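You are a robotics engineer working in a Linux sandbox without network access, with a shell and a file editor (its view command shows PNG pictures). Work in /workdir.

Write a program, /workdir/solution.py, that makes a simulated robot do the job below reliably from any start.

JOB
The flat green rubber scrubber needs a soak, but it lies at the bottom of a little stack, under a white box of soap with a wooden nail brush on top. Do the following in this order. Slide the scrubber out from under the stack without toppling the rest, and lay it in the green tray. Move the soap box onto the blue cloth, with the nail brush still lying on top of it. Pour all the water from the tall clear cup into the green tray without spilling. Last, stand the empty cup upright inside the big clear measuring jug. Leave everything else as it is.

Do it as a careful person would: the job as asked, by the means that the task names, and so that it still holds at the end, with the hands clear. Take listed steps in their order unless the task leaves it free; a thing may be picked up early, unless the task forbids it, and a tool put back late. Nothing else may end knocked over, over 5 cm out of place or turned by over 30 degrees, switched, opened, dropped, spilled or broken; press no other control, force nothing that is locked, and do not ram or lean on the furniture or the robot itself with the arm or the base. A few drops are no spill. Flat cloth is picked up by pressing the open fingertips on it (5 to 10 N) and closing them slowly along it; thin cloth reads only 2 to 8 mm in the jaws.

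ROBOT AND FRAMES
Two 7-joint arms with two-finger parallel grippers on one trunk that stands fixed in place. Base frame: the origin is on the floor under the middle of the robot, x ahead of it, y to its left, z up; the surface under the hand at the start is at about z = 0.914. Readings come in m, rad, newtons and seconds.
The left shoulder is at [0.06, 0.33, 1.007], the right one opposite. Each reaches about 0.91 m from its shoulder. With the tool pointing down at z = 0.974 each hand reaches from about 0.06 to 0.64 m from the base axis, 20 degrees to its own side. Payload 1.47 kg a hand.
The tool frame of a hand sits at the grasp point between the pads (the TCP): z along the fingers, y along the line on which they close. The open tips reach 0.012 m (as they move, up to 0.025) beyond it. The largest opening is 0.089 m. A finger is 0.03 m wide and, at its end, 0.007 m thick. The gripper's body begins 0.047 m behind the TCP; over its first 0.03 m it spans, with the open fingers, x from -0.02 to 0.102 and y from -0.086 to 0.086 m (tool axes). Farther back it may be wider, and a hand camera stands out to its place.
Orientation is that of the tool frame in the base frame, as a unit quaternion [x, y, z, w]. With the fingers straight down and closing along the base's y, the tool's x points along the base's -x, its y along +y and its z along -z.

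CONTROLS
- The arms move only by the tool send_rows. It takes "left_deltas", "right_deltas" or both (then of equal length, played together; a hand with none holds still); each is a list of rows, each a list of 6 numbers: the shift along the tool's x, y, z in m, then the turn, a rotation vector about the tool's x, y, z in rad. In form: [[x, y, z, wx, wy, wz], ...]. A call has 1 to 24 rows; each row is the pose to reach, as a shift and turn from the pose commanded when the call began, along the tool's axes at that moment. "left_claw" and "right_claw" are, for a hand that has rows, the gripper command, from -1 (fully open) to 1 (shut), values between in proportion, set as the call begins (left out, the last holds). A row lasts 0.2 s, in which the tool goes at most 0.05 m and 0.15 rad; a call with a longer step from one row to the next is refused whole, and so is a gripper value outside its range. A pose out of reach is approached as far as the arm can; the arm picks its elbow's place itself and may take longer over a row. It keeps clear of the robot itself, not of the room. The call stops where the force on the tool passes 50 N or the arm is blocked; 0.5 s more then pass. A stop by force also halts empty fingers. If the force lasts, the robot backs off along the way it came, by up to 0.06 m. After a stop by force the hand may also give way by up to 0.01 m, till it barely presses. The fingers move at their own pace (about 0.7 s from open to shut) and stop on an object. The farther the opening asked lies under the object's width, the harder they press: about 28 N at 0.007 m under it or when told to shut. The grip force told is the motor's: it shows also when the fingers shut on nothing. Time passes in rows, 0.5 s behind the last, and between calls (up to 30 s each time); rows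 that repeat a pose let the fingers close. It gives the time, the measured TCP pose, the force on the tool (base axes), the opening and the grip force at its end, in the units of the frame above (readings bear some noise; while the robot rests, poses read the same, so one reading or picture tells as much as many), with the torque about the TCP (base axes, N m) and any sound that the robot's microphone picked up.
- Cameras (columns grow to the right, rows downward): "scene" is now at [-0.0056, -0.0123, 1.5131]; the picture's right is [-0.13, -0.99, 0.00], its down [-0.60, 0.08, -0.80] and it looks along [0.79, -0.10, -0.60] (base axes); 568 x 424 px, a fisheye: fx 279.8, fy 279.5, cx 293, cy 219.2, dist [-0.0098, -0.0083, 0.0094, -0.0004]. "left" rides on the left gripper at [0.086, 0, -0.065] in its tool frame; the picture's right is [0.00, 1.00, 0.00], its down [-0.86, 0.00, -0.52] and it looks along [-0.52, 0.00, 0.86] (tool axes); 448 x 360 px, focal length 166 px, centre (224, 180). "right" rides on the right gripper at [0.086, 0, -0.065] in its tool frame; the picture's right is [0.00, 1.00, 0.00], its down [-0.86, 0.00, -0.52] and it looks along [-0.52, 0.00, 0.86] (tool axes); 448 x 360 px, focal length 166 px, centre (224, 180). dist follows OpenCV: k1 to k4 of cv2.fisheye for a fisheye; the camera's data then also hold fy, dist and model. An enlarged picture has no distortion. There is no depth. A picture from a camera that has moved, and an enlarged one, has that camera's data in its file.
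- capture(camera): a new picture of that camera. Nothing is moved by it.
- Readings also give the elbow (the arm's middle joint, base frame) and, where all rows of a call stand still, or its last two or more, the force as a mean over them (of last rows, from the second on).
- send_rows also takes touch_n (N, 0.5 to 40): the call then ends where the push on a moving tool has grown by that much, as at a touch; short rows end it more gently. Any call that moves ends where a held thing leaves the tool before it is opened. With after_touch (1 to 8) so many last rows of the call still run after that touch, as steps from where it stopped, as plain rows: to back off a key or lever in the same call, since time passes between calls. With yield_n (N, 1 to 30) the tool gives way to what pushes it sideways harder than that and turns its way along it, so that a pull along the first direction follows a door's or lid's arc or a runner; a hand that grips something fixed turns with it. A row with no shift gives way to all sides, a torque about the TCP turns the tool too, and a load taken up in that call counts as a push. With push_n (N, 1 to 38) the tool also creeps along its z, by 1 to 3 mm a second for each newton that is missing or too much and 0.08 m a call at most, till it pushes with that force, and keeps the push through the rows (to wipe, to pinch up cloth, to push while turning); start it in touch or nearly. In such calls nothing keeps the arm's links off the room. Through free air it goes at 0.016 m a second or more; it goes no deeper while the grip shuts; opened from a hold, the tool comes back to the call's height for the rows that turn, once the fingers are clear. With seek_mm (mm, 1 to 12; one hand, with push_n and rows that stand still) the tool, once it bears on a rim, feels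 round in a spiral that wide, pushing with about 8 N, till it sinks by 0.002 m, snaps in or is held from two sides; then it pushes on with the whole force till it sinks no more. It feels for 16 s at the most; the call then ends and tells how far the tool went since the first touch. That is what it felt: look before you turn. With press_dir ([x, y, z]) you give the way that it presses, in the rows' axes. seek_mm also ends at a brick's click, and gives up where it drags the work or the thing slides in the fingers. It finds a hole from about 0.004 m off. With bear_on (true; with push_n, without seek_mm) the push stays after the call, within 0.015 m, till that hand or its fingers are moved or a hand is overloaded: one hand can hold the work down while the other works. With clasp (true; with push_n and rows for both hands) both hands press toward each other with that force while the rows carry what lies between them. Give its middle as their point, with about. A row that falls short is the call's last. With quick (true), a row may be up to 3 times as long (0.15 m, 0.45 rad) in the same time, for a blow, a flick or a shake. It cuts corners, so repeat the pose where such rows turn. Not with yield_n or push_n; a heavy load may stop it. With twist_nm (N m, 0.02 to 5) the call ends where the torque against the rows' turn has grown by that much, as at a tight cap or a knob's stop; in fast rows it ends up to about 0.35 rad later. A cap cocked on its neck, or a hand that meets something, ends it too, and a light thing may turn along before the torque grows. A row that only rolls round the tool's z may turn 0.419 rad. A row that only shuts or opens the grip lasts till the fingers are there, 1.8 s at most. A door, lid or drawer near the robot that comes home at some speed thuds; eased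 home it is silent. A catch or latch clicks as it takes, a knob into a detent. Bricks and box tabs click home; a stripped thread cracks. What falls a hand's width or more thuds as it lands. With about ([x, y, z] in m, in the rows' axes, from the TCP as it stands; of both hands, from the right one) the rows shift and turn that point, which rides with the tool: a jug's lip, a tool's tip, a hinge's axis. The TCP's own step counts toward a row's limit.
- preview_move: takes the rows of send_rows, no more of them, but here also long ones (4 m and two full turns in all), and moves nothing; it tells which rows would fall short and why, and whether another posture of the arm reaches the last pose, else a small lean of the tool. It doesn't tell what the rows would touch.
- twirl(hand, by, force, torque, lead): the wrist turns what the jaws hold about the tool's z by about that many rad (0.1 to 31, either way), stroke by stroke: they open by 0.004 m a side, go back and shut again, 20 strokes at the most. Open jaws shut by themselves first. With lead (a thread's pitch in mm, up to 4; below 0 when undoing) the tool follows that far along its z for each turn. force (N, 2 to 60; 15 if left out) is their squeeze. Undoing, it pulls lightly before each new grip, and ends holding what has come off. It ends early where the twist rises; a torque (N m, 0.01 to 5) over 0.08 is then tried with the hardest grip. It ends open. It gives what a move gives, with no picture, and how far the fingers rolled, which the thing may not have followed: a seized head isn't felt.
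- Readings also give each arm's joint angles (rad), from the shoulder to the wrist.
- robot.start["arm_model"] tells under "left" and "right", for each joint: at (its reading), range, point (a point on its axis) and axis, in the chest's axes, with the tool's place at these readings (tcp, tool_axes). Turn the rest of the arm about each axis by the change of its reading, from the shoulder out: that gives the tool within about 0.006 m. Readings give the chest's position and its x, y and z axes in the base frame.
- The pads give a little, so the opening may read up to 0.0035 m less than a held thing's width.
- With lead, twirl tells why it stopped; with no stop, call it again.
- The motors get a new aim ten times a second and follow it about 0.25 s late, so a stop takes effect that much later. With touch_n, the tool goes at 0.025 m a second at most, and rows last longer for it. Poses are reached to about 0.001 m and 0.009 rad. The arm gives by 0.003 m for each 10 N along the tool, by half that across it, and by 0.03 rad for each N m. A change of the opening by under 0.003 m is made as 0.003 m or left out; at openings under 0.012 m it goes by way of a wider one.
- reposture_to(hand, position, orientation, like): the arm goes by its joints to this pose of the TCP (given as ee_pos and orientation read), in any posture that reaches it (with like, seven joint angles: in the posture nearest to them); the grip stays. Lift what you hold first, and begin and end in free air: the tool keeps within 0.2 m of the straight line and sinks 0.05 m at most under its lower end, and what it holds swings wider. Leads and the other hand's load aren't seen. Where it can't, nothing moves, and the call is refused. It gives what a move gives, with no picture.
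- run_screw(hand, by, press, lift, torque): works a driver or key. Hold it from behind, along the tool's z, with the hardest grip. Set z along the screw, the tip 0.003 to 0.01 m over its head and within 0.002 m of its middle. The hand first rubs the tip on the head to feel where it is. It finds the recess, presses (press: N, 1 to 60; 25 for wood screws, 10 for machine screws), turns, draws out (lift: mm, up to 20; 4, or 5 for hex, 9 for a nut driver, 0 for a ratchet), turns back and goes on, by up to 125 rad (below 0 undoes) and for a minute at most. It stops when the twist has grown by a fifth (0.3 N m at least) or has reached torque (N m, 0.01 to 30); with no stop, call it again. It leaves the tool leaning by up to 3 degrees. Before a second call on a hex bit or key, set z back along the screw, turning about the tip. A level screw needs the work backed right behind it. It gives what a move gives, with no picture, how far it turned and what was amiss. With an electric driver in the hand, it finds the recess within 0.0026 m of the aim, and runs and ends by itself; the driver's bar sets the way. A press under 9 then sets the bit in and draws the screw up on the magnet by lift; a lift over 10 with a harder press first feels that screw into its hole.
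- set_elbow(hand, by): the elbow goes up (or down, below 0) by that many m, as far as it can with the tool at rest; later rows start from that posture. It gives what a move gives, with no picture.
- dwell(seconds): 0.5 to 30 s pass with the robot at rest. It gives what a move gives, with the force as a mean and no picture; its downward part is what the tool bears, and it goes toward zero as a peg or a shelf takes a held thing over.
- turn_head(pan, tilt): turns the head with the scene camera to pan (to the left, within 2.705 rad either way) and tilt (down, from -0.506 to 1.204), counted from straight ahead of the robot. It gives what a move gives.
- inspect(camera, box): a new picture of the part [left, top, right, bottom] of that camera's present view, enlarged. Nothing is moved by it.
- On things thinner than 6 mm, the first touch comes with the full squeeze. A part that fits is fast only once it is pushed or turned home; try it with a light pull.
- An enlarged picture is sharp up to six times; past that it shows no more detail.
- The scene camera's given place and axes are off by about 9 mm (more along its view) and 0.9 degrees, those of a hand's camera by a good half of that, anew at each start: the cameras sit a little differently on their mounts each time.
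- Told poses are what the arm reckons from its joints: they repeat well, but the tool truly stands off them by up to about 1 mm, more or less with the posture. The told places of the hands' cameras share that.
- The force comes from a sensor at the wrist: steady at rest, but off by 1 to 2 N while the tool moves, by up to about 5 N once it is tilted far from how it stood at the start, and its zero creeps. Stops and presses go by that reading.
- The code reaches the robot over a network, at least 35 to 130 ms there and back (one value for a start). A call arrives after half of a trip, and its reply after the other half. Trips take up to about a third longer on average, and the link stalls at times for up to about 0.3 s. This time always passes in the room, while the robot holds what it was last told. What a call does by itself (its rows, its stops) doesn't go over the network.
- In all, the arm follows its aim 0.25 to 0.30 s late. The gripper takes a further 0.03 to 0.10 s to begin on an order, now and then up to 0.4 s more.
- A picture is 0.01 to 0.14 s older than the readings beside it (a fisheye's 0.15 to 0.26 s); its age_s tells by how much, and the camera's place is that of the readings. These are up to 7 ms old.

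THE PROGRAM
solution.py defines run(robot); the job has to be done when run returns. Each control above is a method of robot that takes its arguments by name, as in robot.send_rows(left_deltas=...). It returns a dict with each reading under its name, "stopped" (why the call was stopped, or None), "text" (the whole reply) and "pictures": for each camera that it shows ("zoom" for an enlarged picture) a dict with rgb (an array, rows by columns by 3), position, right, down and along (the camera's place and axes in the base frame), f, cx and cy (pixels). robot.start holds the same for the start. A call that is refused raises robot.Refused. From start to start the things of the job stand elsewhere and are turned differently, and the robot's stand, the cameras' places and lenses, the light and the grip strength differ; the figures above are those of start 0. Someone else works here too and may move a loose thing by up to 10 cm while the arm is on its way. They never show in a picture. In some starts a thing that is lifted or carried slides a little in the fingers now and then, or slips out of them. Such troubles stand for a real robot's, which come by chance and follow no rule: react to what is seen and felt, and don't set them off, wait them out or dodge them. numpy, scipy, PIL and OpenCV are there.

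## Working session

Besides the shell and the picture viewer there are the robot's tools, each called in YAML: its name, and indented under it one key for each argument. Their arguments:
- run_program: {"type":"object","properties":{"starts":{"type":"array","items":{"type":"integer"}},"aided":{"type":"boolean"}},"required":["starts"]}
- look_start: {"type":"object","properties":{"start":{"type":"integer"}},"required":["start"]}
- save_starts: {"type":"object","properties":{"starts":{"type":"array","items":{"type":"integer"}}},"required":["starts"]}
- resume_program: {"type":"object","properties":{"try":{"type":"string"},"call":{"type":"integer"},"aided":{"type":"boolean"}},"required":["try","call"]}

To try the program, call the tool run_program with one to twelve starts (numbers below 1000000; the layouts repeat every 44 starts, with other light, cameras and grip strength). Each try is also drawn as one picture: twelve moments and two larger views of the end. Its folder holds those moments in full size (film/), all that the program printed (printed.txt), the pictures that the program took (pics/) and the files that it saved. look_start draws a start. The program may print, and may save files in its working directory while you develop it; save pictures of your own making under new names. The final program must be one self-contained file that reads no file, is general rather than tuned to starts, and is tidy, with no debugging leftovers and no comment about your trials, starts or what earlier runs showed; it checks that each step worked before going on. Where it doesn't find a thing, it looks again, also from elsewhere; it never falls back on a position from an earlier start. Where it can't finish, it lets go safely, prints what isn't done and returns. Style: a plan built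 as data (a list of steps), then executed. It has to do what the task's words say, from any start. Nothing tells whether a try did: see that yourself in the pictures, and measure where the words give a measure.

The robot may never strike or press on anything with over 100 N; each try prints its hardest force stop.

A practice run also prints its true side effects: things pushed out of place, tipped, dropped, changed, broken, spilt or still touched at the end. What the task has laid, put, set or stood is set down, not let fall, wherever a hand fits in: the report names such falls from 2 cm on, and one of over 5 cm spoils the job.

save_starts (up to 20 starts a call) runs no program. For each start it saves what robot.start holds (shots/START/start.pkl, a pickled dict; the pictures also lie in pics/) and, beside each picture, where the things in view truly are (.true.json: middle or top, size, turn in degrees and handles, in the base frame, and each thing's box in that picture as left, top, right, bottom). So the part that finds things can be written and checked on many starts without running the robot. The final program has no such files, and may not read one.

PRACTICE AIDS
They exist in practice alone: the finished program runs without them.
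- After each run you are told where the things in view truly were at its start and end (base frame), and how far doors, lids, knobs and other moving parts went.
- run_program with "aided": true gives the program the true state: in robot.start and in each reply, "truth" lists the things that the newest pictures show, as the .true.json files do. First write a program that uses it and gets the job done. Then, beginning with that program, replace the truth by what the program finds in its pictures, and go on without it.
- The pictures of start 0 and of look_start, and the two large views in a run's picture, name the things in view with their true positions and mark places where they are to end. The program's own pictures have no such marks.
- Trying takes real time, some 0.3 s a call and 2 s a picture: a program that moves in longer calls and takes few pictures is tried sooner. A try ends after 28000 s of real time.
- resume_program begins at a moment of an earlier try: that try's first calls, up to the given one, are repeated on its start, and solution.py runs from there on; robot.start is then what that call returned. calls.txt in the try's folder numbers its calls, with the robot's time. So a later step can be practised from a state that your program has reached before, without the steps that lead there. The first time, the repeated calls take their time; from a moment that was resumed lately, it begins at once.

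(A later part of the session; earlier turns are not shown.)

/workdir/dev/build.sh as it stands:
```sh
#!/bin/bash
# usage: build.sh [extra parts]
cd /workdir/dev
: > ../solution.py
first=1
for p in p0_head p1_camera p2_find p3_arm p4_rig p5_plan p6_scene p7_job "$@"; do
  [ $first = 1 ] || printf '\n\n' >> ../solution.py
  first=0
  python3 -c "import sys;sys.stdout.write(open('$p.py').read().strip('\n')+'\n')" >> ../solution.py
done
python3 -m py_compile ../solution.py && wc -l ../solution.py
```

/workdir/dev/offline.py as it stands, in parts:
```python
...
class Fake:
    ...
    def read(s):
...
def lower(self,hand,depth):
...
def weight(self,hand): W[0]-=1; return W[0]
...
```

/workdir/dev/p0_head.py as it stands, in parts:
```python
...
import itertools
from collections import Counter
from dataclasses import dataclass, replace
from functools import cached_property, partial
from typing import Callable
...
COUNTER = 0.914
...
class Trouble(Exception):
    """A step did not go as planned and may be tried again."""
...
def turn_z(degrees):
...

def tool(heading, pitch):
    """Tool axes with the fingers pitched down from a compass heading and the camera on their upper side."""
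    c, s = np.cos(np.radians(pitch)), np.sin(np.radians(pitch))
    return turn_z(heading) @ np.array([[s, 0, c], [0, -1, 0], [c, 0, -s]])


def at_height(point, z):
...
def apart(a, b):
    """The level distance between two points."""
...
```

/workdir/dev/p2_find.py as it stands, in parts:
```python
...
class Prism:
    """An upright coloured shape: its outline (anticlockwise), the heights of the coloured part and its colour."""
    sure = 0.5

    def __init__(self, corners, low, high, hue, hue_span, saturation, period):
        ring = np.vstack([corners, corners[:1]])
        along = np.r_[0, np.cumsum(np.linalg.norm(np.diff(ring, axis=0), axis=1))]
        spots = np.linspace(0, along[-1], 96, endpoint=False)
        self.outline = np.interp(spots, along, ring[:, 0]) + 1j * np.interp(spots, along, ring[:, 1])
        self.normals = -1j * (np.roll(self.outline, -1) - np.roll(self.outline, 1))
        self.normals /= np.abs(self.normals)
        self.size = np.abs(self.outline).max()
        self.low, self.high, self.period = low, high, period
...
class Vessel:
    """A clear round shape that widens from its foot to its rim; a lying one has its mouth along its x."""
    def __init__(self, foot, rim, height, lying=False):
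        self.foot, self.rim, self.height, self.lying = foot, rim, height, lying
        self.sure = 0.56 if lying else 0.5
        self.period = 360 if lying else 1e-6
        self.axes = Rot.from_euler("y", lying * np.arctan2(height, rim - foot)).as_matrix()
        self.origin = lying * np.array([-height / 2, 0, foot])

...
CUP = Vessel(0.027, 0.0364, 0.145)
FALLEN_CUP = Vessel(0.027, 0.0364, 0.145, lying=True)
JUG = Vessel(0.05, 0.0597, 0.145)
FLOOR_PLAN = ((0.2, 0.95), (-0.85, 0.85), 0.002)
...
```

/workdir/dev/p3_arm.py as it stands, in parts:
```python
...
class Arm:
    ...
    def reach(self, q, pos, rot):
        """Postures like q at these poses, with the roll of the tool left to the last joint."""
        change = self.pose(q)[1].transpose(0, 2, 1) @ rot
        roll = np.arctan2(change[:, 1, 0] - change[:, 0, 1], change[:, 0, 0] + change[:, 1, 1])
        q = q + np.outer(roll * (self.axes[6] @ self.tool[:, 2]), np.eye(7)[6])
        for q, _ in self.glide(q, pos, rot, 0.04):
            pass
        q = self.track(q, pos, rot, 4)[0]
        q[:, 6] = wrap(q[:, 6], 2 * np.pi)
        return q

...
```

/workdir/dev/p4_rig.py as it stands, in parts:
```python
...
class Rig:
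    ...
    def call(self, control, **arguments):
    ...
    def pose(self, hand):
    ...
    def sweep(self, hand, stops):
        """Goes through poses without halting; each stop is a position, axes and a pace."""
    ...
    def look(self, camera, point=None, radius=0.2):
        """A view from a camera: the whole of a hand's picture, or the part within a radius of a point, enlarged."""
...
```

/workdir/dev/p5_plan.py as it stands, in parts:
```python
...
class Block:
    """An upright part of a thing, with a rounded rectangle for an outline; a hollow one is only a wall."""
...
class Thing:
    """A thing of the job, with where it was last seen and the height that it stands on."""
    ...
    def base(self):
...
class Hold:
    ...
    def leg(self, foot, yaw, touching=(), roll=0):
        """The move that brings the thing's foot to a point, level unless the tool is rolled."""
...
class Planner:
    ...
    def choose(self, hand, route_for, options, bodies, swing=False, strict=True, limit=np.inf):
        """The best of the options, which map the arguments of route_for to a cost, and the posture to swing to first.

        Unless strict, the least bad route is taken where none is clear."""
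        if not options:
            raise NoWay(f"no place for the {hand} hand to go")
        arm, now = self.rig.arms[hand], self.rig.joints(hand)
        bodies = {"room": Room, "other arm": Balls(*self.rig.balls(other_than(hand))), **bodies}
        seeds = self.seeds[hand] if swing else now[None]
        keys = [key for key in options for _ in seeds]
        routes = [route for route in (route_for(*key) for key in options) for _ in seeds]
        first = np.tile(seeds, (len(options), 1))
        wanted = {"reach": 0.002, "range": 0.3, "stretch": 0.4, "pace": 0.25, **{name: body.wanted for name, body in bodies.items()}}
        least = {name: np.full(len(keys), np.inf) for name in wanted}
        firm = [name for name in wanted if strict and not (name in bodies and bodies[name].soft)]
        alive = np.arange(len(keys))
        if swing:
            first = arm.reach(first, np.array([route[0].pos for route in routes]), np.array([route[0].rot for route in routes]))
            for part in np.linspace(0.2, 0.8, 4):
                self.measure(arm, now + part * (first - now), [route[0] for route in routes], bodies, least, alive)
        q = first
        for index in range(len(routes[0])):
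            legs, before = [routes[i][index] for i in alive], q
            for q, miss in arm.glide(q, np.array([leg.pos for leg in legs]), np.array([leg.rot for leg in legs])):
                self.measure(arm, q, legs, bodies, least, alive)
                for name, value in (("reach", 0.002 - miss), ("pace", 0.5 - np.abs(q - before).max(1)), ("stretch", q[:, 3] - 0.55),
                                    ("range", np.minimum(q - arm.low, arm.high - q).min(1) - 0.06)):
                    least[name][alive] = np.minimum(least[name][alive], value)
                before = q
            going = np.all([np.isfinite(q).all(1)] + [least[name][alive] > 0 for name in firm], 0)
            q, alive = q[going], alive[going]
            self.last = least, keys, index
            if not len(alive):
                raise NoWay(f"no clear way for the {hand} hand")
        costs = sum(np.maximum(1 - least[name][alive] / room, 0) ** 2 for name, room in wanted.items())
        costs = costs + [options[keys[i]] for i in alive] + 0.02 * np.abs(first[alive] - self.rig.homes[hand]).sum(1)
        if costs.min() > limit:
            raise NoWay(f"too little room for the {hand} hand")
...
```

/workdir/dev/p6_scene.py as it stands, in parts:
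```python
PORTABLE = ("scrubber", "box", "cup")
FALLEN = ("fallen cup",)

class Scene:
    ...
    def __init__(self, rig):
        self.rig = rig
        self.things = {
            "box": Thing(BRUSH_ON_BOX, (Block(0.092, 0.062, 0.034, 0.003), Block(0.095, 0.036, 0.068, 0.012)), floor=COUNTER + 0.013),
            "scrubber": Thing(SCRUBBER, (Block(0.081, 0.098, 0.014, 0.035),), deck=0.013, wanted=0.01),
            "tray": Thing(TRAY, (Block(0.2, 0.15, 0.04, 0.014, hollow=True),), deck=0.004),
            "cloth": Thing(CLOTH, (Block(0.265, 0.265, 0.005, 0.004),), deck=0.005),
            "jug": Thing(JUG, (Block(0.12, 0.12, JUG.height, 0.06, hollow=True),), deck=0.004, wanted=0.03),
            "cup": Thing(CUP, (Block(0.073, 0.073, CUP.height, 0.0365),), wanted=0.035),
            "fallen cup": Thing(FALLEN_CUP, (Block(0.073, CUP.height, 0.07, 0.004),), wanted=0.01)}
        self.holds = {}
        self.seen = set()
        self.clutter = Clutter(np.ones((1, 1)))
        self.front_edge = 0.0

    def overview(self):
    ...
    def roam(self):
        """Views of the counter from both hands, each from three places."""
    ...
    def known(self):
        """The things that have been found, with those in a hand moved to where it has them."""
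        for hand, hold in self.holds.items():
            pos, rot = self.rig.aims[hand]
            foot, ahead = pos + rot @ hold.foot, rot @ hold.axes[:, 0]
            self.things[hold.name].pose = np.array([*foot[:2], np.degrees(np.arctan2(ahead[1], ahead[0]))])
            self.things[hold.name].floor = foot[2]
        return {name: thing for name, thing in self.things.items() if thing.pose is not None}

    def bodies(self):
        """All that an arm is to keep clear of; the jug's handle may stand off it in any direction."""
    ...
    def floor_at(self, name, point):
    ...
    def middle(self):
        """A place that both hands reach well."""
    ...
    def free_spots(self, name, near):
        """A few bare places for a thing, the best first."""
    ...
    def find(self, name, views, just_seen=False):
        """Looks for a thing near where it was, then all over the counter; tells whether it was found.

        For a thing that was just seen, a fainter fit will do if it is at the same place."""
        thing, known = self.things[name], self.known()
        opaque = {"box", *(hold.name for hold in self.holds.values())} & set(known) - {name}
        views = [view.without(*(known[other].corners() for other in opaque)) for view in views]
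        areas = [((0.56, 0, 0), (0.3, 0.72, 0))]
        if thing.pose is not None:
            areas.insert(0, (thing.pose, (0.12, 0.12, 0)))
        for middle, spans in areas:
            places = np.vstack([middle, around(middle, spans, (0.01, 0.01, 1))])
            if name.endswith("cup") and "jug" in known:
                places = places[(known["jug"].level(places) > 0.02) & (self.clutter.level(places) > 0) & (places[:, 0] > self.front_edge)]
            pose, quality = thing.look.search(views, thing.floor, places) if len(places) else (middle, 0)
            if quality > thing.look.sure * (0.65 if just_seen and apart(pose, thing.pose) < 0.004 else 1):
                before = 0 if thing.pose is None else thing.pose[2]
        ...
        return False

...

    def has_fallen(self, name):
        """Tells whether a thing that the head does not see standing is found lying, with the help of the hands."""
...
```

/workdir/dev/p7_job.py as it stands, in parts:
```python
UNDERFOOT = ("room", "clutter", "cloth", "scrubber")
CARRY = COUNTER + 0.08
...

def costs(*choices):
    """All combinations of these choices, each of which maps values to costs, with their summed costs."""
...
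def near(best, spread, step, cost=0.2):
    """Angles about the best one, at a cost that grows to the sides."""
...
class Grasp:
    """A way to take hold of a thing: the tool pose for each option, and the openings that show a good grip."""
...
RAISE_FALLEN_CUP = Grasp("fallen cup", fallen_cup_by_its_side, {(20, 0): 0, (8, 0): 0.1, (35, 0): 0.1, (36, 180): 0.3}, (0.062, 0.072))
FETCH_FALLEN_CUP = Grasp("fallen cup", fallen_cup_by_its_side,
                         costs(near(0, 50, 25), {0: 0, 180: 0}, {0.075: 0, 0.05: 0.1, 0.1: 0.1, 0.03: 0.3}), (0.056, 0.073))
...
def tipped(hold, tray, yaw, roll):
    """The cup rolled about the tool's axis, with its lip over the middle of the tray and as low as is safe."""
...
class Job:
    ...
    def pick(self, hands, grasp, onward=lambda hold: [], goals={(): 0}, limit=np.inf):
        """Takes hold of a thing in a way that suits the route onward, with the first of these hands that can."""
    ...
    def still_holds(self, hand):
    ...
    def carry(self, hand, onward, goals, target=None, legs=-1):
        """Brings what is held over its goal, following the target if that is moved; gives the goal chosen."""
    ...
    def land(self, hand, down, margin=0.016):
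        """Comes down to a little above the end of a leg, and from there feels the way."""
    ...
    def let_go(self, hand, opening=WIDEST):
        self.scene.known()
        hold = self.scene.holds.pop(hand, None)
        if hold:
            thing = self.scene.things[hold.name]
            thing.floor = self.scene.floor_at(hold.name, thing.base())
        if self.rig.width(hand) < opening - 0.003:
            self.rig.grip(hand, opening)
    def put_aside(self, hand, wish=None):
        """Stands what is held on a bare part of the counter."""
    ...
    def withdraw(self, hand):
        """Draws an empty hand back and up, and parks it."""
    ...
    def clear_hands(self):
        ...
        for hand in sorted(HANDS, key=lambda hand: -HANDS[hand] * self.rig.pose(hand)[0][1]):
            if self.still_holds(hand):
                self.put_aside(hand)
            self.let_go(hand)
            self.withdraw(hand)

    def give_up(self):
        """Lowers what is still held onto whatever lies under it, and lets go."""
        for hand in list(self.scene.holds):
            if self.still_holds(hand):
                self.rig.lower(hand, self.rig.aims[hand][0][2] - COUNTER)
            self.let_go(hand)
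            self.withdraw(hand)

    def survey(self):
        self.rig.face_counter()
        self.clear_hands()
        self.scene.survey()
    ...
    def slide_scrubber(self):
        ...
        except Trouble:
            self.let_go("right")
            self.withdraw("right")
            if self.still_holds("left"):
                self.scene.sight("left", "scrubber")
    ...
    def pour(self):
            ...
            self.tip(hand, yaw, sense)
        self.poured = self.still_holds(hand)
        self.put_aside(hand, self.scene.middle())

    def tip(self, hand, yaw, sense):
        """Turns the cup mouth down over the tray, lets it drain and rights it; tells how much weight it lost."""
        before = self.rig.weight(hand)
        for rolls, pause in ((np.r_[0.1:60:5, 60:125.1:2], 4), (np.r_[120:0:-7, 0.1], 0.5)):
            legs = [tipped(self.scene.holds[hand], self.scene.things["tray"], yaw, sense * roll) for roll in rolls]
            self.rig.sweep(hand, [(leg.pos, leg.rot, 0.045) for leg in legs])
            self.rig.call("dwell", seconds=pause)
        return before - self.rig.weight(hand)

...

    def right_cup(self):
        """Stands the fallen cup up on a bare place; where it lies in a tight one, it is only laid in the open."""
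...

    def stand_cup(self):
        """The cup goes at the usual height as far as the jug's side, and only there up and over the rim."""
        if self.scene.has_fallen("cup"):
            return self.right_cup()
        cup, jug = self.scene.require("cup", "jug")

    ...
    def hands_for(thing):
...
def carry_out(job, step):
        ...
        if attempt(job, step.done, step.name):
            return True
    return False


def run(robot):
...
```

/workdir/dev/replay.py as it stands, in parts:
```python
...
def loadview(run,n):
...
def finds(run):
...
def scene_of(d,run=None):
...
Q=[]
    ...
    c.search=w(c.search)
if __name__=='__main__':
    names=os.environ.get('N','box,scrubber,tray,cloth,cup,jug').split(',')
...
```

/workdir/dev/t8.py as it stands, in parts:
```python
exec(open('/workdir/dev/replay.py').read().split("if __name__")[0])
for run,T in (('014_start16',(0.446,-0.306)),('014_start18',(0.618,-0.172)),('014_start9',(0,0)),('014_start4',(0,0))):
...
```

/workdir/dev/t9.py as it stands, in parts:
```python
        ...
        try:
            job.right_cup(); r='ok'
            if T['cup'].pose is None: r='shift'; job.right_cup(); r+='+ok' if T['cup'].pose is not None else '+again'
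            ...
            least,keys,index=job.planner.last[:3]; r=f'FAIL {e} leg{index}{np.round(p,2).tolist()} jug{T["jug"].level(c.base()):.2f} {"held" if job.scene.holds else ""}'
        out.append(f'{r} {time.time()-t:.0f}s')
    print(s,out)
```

```bash
cd /workdir; cat > dev/sub.py <<'E'
def sub(f,*pairs):
    f='/workdir/dev/'+f; s=open(f).read()
    for a,b in pairs:
        assert s.count(a)==1,(f,a,s.count(a))
        s=s.replace(a,b)
    open(f,'w').write(s)
E
cd dev; python3 - <<'E'
from sub import sub
sub('p5_plan.py',('"stretch": 0.4,','"stretch": 0.55,'),('q[:, 3] - 0.55','q[:, 3] - 0.45'),
('''        firm = [name for name in wanted if strict and not (name in bodies and bodies[name].soft)]
''','''        firm = {name: 0.28 if swing and name == "stretch" else 0 for name in wanted if strict and not (name in bodies and bodies[name].soft)}
'''),
("[least[name][alive] > 0 for name in firm]","[least[name][alive] > floor for name, floor in firm.items()]"),
("        Unless strict, the least bad route is taken where none is clear.","        A route that starts with a swing keeps some reach to spare, as it is planned again later.\n        Unless strict, the least bad route is taken where none is clear."))
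sub('p7_job.py',('''            if self.still_holds(hand):
                self.put_aside(hand)
            self.let_go(hand)
            self.withdraw(hand)

    def give_up(self):
        """Lowers what is still held onto whatever lies under it, and lets go."""
        for hand in list(self.scene.holds):
            if self.still_holds(hand):
                self.rig.lower(hand, self.rig.aims[hand][0][2] - COUNTER)
            self.let_go(hand)
            self.withdraw(hand)
''','''            if self.still_holds(hand):
                with suppress(NoWay):
                    self.put_aside(hand)
            self.leave(hand)

    def leave(self, hand):
        """Lowers anything still held onto whatever lies under it, lets go and parks the hand."""
        if self.still_holds(hand):
            self.rig.lower(hand, self.rig.aims[hand][0][2] - COUNTER)
        self.let_go(hand)
        self.withdraw(hand)

    def give_up(self):
        for hand in list(self.scene.holds):
            self.leave(hand)
'''),
('''            self.let_go("right")
            self.withdraw("right")
            if self.still''','''            self.leave("right")
            if self.still'''),
('''FETCH_FALLEN_CUP =''','''LIFT_UPTURNED_CUP = Grasp("upturned cup", cup_by_its_waist, costs(near(0, 100, 20, 0.1), {20: 0, 14: 0.1}), (0.059, 0.068))
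FETCH_FALLEN_CUP ='''),
('''def costs(*choices):''','''def as_lying(hold):
    """A hold on the upturned cup, told as one on the fallen cup that it is once the fingers point down."""
    up, side = hold.axes[:, 2], np.array([0, 1.0, 0])
    axes = np.column_stack([np.cross(up, side), side, -up]) @ FALLEN_CUP.axes.T
    return replace(hold, foot=hold.foot + CUP.height * up - axes @ FALLEN_CUP.origin, axes=axes)


def costs(*choices):'''))
s=open('p7_job.py').read()
i=s.index('    def right_cup'); j=s.index('    def stand_cup')
s=s[:i]+'''    def turn_over(self, grasp, retell, name, limit=np.inf):
        """Lifts a thing, turns it over a bare place as retell has it, and sets it down there as the thing named."""
        scene, thing = self.scene, self.scene.things[grasp.name]
        spots = scene.free_spots(grasp.name, scene.middle())

        def onward(hold, index, yaw):
            spot, turned = spots[index], retell(hold)
            ahead = turn_z(yaw) @ hold.axes.T @ np.cross([0, 1, 0], turned.axes[:, 2]), 
            return [hold.leg(at_height(thing.pose, CARRY), thing.pose[2], UNDERFOOT), hold.leg(at_height(spot, CARRY + 0.05), yaw),
                    turned.leg(at_height(spot, CARRY), yaw), turned.leg(spot, yaw, UNDERFOOT)]

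        goals = costs({index: 0.1 * index for index in range(len(spots))}, near(thing.pose[2], 175, 35, 0.1))
        in_the_open = any(apart(thing.pose, spot) < 0.02 for spot in spots)
        hand = self.pick(self.hands_for(thing), grasp, onward, goals, np.inf if in_the_open else limit)
        down = onward(scene.holds[hand], *self.carry(hand, onward, goals))[-1]
        scene.holds[hand], thing.pose = replace(down.hold, name=name), None
        self.land(hand, down)

    def right_cup(self, attitude):
        """One move toward standing the cup up: an upturned one is laid down, one in a tight place is laid in the open."""
        if attitude == "upturned cup":
            return self.turn_over(LIFT_UPTURNED_CUP, as_lying, "fallen cup")
        try:
            self.turn_over(RAISE_FALLEN_CUP, as_standing, "cup", limit=1.2)
        except NoWay:
            self.put_aside(self.pick(self.hands_for(self.scene.things[attitude]), FETCH_FALLEN_CUP), self.scene.middle())

'''+s[j:]
s=s.replace('''            ahead = turn_z(yaw) @ hold.axes.T @ np.cross([0, 1, 0], turned.axes[:, 2]), 
''','')
s=s.replace('''        if self.scene.has_fallen("cup"):
            return self.right_cup()
''','''        attitude = self.scene.attitude("cup", "fallen cup", "upturned cup")
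        if attitude != "cup":
            return self.right_cup(attitude)
''')
open('p7_job.py','w').write(s)
sub('p0_head.py',("from collections import Counter\n","from collections import Counter\nfrom contextlib import suppress\n"))
sub('p2_find.py',("JUG = Vessel","UPTURNED_CUP = Vessel(0.0364, 0.027, 0.145)\nJUG = Vessel"))
E
sed -n '/^class Scene/,/self.holds = {}/p' p6_scene.py | tail -5
```

```text
            "cloth": Thing(CLOTH, (Block(0.265, 0.265, 0.005, 0.004),), deck=0.005),
            "jug": Thing(JUG, (Block(0.12, 0.12, JUG.height, 0.06, hollow=True),), deck=0.004, wanted=0.03),
            "cup": Thing(CUP, (Block(0.073, 0.073, CUP.height, 0.0365),), wanted=0.035),
            "fallen cup": Thing(FALLEN_CUP, (Block(0.073, CUP.height, 0.07, 0.004),), wanted=0.01)}
        self.holds = {}
```

```bash
cd /workdir/dev; python3 - <<'E'
from sub import sub
sub('p7_job.py',('''            spot, turned = spots[index], retell(hold)
            return [hold.leg(at_height(thing.pose, CARRY), thing.pose[2], UNDERFOOT), hold.leg(at_height(spot, CARRY + 0.05), yaw),
                    turned.leg(at_height(spot, CARRY), yaw), turned.leg(spot, yaw, UNDERFOOT)]
''','''            spot, down = spots[index], retell(hold).leg(spots[index], yaw, UNDERFOOT)
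            return [hold.leg(at_height(thing.pose, CARRY), thing.pose[2], UNDERFOOT),
                    hold.leg(at_height(spot, CARRY + 0.05), twist(down.rot @ hold.axes)), down.hold.leg(at_height(spot, CARRY), yaw), down]
'''))
sub('p0_head.py',('''def tool(heading''','''def twist(rot):
    """The part of a rotation, or of each of many, that is about z, in degrees."""
    return np.degrees(np.arctan2(rot[..., 1, 0] - rot[..., 0, 1], rot[..., 0, 0] + rot[..., 1, 1]))


def tool(heading'''))
sub('p3_arm.py',('''        change = self.pose(q)[1].transpose(0, 2, 1) @ rot
        roll = np.arctan2(change[:, 1, 0] - change[:, 0, 1], change[:, 0, 0] + change[:, 1, 1])
''','''        roll = np.radians(twist(self.pose(q)[1].transpose(0, 2, 1) @ rot))
'''))
sub('p6_scene.py',('''wanted=0.01)}''','''wanted=0.01),
            "upturned cup": Thing(UPTURNED_CUP, (Block(0.073, 0.073, CUP.height, 0.0365),), wanted=0.035)}'''),
('FALLEN = ("fallen cup",)','FALLEN = ("fallen cup", "upturned cup")'),
('''            foot, ahead = pos + rot @ hold.foot, rot @ hold.axes[:, 0]
            self.things[hold.name].pose = np.array([*foot[:2], np.degrees(np.arctan2(ahead[1], ahead[0]))])
''','''            foot = pos + rot @ hold.foot
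            self.things[hold.name].pose = np.array([*foot[:2], twist(rot @ hold.axes)])
'''),
("tells whether it was found.\n\n","tells how well it fits, or 0 if not found.\n\n"),
('''                return True
        return False

    def refresh''','''                return quality
        return 0

    def refresh'''))
E
cat > t10.py <<'E'
exec(open('/workdir/dev/replay.py').read().split("if __name__")[0])
for run in sys.argv[1:]:
    last=None
    for d in finds(run):
        T=d['truth'].get('cup')
        if T is None or T[4]<45 or d['name']!='cup' or len(d['views'])!=10 or (last is not None and apart(last,T)<0.005): continue
        last=T; s=scene_of(d,run); V=[loadview(run,n) for n in d['views']]; out=[]; t=time.time()
        for n in ('cup','fallen cup','upturned cup'):
            s.things[n].pose=d['before']['cup'][0]; Q.clear(); s.find(n,V[-4:]); a=Q[-1]; s.find(n,V); b=Q[-1]
            out.append(f'{n[:3]} {a[1]:.2f}/{b[1]:.2f} ({apart(a[0],T)*1000:.0f}/{apart(b[0],T)*1000:.0f}mm)')
        print(run,'tilt',T[4],*out,f'{time.time()-t:.0f}s',flush=True)
E
(python3 t10.py 014_start16 014_start18 021_start14 024_start59 > ../tmp/a.txt 2>&1 & python3 t10.py 021_start10 021_start15 > ../tmp/b.txt 2>&1; wait); cat ../tmp/a.txt ../tmp/b.txt
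```

```text
014_start16 tilt 86.0 cup 0.41/0.41 (48/262mm) fal 0.64/0.61 (2/2mm) upt 0.38/0.36 (39/258mm) 43s
014_start18 tilt 86.0 cup 0.31/0.30 (51/97mm) fal 0.93/0.73 (0/1mm) upt 0.35/0.30 (867/199mm) 37s
021_start14 tilt 86.0 cup 0.32/0.35 (41/348mm) fal 0.77/0.79 (1/1mm) upt 0.32/0.33 (37/344mm) 49s
024_start59 tilt 180.0 cup 0.45/0.42 (13/385mm) fal 0.61/0.42 (42/417mm) upt 0.81/0.62 (2/1mm) 54s
021_start10 tilt 86.0 cup 0.37/0.38 (216/234mm) fal 0.68/0.70 (1/1mm) upt 0.36/0.34 (1022/258mm) 36s
021_start15 tilt 86.0 cup 0.28/0.42 (285/306mm) fal 0.83/0.74 (2/1mm) upt 0.26/0.37 (902/299mm) 33s
021_start15 tilt 86.0 cup 0.27/0.42 (1095/360mm) fal 0.67/0.60 (2/0mm) upt 0.26/0.37 (1115/353mm) 46s
```

```bash
cd /workdir/dev; python3 - <<'E'
from sub import sub
sub('p2_find.py',('''        self.sure = 0.56 if lying else 0.5
''',''),('''    sure = 0.5

''','''
'''))
s=open('p6_scene.py').read()
i=s.index('    def has_fallen')
s=s[:i]+'''    def attitude(self, usual, *others):
        """Which of these attitudes a thing is in; where there is doubt, all cameras have a say."""
        if usual in self.seen and not self.doubt:
            return usual
        views, last, fits = self.roam() + self.overview(), self.things[usual].pose, {}
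        for name in (usual, *others):
            self.things[name].pose = last
            self.find(name, views[-4:])
            fits[name] = self.find(name, views), self.things[name].pose
            self.things[name].pose = None
        best = max(fits, key=lambda name: fits[name][0])
        if not fits[best][0]:
            raise Trouble(f"the {usual} is not to be seen")
        self.things[best].pose, self.doubt = fits[best][1], False
        self.seen.add(best)
        return best
'''
s=s.replace("thing.look.sure * (0.65 if just_seen and apart(pose, thing.pose) < 0.004 else 1)","(0.33 if just_seen and apart(pose, thing.pose) < 0.004 else 0.5)")
s=s.replace("        self.seen = set()\n","        self.seen = set()\n        self.doubt = False\n")
open('p6_scene.py','w').write(s)
sub('p7_job.py',('''        self.scene.known()
        hold = self.scene.holds.pop(hand, None)
        if hold:
            thing = self.scene.things[hold.name]
            thing.floor = self.scene.floor_at(hold.name, thing.base())
''','''        scene = self.scene
        if hand in scene.holds:
            scene.doubt |= not self.still_holds(hand)
            name = scene.holds[hand].name
            thing = scene.known()[name]
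            thing.floor = scene.floor_at(name, thing.base())
            del scene.holds[hand]
'''),
('''        self.poured = self.still_holds(hand)
        self.put_aside''','''        self.put_aside'''),
('''        before = self.rig.weight(hand)
        for rolls, pause in ((np.r_[0.1:60:5, 60:125.1:2], 4), (np.r_[120:0:-7, 0.1], 0.5)):
            legs = [tipped(self.scene.holds[hand], self.scene.things["tray"], yaw, sense * roll) for roll in rolls]
            self.rig.sweep(hand, [(leg.pos, leg.rot, 0.045) for leg in legs])
            self.rig.call("dwell", seconds=pause)
        return''','''        def roll_through(rolls, pause):
            legs = [tipped(self.scene.holds[hand], self.scene.things["tray"], yaw, sense * roll) for roll in rolls]
            self.rig.sweep(hand, [(leg.pos, leg.rot, 0.045) for leg in legs])
            self.rig.call("dwell", seconds=pause)

        before = self.rig.weight(hand)
        roll_through(np.r_[0.1:60:5, 60:125.1:2], 4)
        self.poured = self.still_holds(hand)
        roll_through(np.r_[120:0:-7, 0.1], 0.5)
        return'''))
E
grep -n "sure" p*.py | grep -v measure; sed -i "s/job.right_cup()/job.right_cup('fallen cup')/g" t9.py; cd ..; dev/build.sh log r2
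```

```text
1683 ../solution.py
```

resume_program:
  try: "024_start59"
  call: 215
  aided: true

```text
start 59: the program ran to its end; ended at 963 s after 295 calls; force stops 0; side effects: none; picture: runs/025_start59/film.png
truly, at the start (base frame, m): silicone scrubber middle [0.5, -0.149, 0.921], turned -90.0 degrees; peg tray top [0.465, 0.151, 0.918], turned -86.0 degrees; soap box middle [0.509, -0.155, 0.944], turned -90.0 degrees; face cloth middle [0.731, 0.078, 0.917], its own corners [[0.596, 0.216, 0.918], [0.593, -0.047, 0.917], [0.858, -0.054, 0.916], [0.862, 0.208, 0.919]], 100% lying open; tall plastic cup middle [0.52, 0.39, 0.987], turned -60.0 degrees; peg tray middle [0.465, 0.151, 0.934], turned -86.0 degrees; jug top [0.443, -0.533, 0.918], turned -24.0 degrees; nail brush middle [0.509, -0.155, 0.978], turned -90.0 degrees; sink stopper middle [0.62, 0.28, 0.928], turned -90.0 degrees
truly, at the end (base frame, m): silicone scrubber middle [0.464, 0.151, 0.925], turned -90.0 degrees; peg tray top [0.465, 0.151, 0.918], turned -86.0 degrees; soap box middle [0.734, 0.076, 0.936], turned -37.0 degrees; face cloth middle [0.731, 0.078, 0.917], its own corners [[0.596, 0.216, 0.918], [0.593, -0.047, 0.917], [0.858, -0.054, 0.916], [0.862, 0.208, 0.919]], 100% lying open; tall plastic cup middle [0.441, -0.531, 0.991], turned -154.0 degrees; peg tray middle [0.465, 0.151, 0.934], turned -86.0 degrees; jug top [0.443, -0.532, 0.918], turned -24.0 degrees; measuring jug middle [0.456, -0.538, 0.986], turned -24.0 degrees; worn sponge middle [0.624, -0.505, 0.925]; sponge middle [0.66, 0.4, 0.93]; striped sport socks middle [0.65, -0.27, 0.941]; sink stopper middle [0.62, 0.28, 0.928], turned -90.0 degrees; powder scoop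 middle [0.77, -0.45, 0.935], turned -10.0 degrees; scrubbing brush middle [0.79, 0.383, 0.956], turned -82.0 degrees
truly, parts that move: tumble dryer program dial turns from 0 (shut) to 315 (open) degrees: 0 at the start, 0 to 0 on the way, 0 at the end; tumble dryer water tank slides from 0 (shut) to 200 (open) mm: 0 at the start, 0 to 0 on the way, 0 at the end; top drawer slides from 0 (shut) to 420 (open) mm: 0 at the start, 0 to 0 on the way, 0 at the end; spray bottle trigger turns from 0 (shut) to 20 (open) degrees: -0 at the start, -0 to -0 on the way, -0 at the end; kitchen scale tare button slides from 0 (shut) to 2 (open) mm: -0 at the start, -0 to -0 on the way, -0 at the end
stand the cup in the jug: the upturned cup has slipped
stand the cup in the jug: the cup is not to be seen
The job is done.
```

```bash
cd /workdir; ls; ls dev; wc -l dev/p*.py; cat dev/build.sh; cat dev/ev.sh; cat dev/lg.sh; cat dev/off.sh
```

```text
__pycache__
dev
pics
runs
shots
solution.py
start0
tmp
arm.py
base.py
build.sh
c1.py
c2.py
c3.py
c4.py
c5.py
c6.py
c7.py
c8.py
c9.py
cam.py
data.py
e1.py
ev.sh
fake.py
holds.py
kin.py
lg.sh
log.py
mont.py
off.sh
offline.py
old_fit_box.txt
old_handle.txt
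p0_head.py
p1_camera.py
p2_find.py
p3_arm.py
p4_rig.py
p5_plan.py
p6_scene.py
p7_job.py
r1.py
r2.py
replay.py
sub.py
summ.py
t1.py
t10.py
t2.py
t3.py
t4.py
t5.py
t6.py
t7.py
t8.py
t9.py
vv.py
x1.py
x2.py
x3.py
x4.py
x5.py
x6.py
x7.py
   66 dev/p0_head.py
  192 dev/p1_camera.py
  220 dev/p2_find.py
  123 dev/p3_arm.py
  160 dev/p4_rig.py
  192 dev/p5_plan.py
  163 dev/p6_scene.py
  468 dev/p7_job.py
 1584 total
#!/bin/bash
# usage: build.sh [extra parts]
cd /workdir/dev
: > ../solution.py
first=1
for p in p0_head p1_camera p2_find p3_arm p4_rig p5_plan p6_scene p7_job "$@"; do
  [ $first = 1 ] || printf '\n\n' >> ../solution.py
  first=0
  python3 -c "import sys;sys.stdout.write(open('$p.py').read().strip('\n')+'\n')" >> ../solution.py
done
python3 -m py_compile ../solution.py && wc -l ../solution.py
#!/bin/bash
# events of runs
for r in "$@"; do echo "--- $r"; grep -E "STEP|~~|TROUBLE|left the tool|$X" /workdir/runs/$r/log.txt | grep -v -E "TROUBLE (stopped|no clear)" | sed -E 's/ q=\[[^]]*, [^]]*, [^]]*\]//; s/ qend.*//; s/send_rows //; s/stopped in row/STOP/; s/: the held thing.*/ OUT/; s/np.float..//g; s/([0-9]\.[0-9]{4})[0-9]+/\1/g' | cut -c1-130 | awk '!/STEP/{if(h)print h; h=""; print} /STEP/{h=substr($0,1,24)}' | uniq | head -${N:-20}; done
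#!/bin/bash
# lg.sh run pattern-from [lines]
sed -n "/$2/,\$p" /workdir/runs/$1/log.txt | grep -v -E "find .* v\[[0-9]+, [0-9]+, [0-9]+, [0-9]+\] ok" | sed -E 's/ q=\[[^]]*, [^]]*, [^]]*\]//; s/ qend.*//; s/send_rows //; s/([0-9]\.[0-9]{4})[0-9]+/\1/g; s/stopped in row/STOP/; s/the force on the tool changed.*/touch/' | cut -c1-170 | head -${3:-60}
#!/bin/bash
cd /workdir; (python3 dev/offline.py 0 1 2 3 4 8 > tmp/o1.txt 2>&1 &  python3 dev/offline.py 9 13 14 16 17 18 > tmp/o2.txt 2>&1; wait)
cat tmp/o1.txt tmp/o2.txt | grep -E "==|FAIL|Not done|Trace|Error|$1" | sed -E "s/^(== start [0-9]+).*('box': [^]]*\]).*/\1 \2/; s/Job.pick.<locals>.route_for//; s/(FAIL.* leg [0-9]).*/\1/" | cut -c1-${2:-130} | uniq
```

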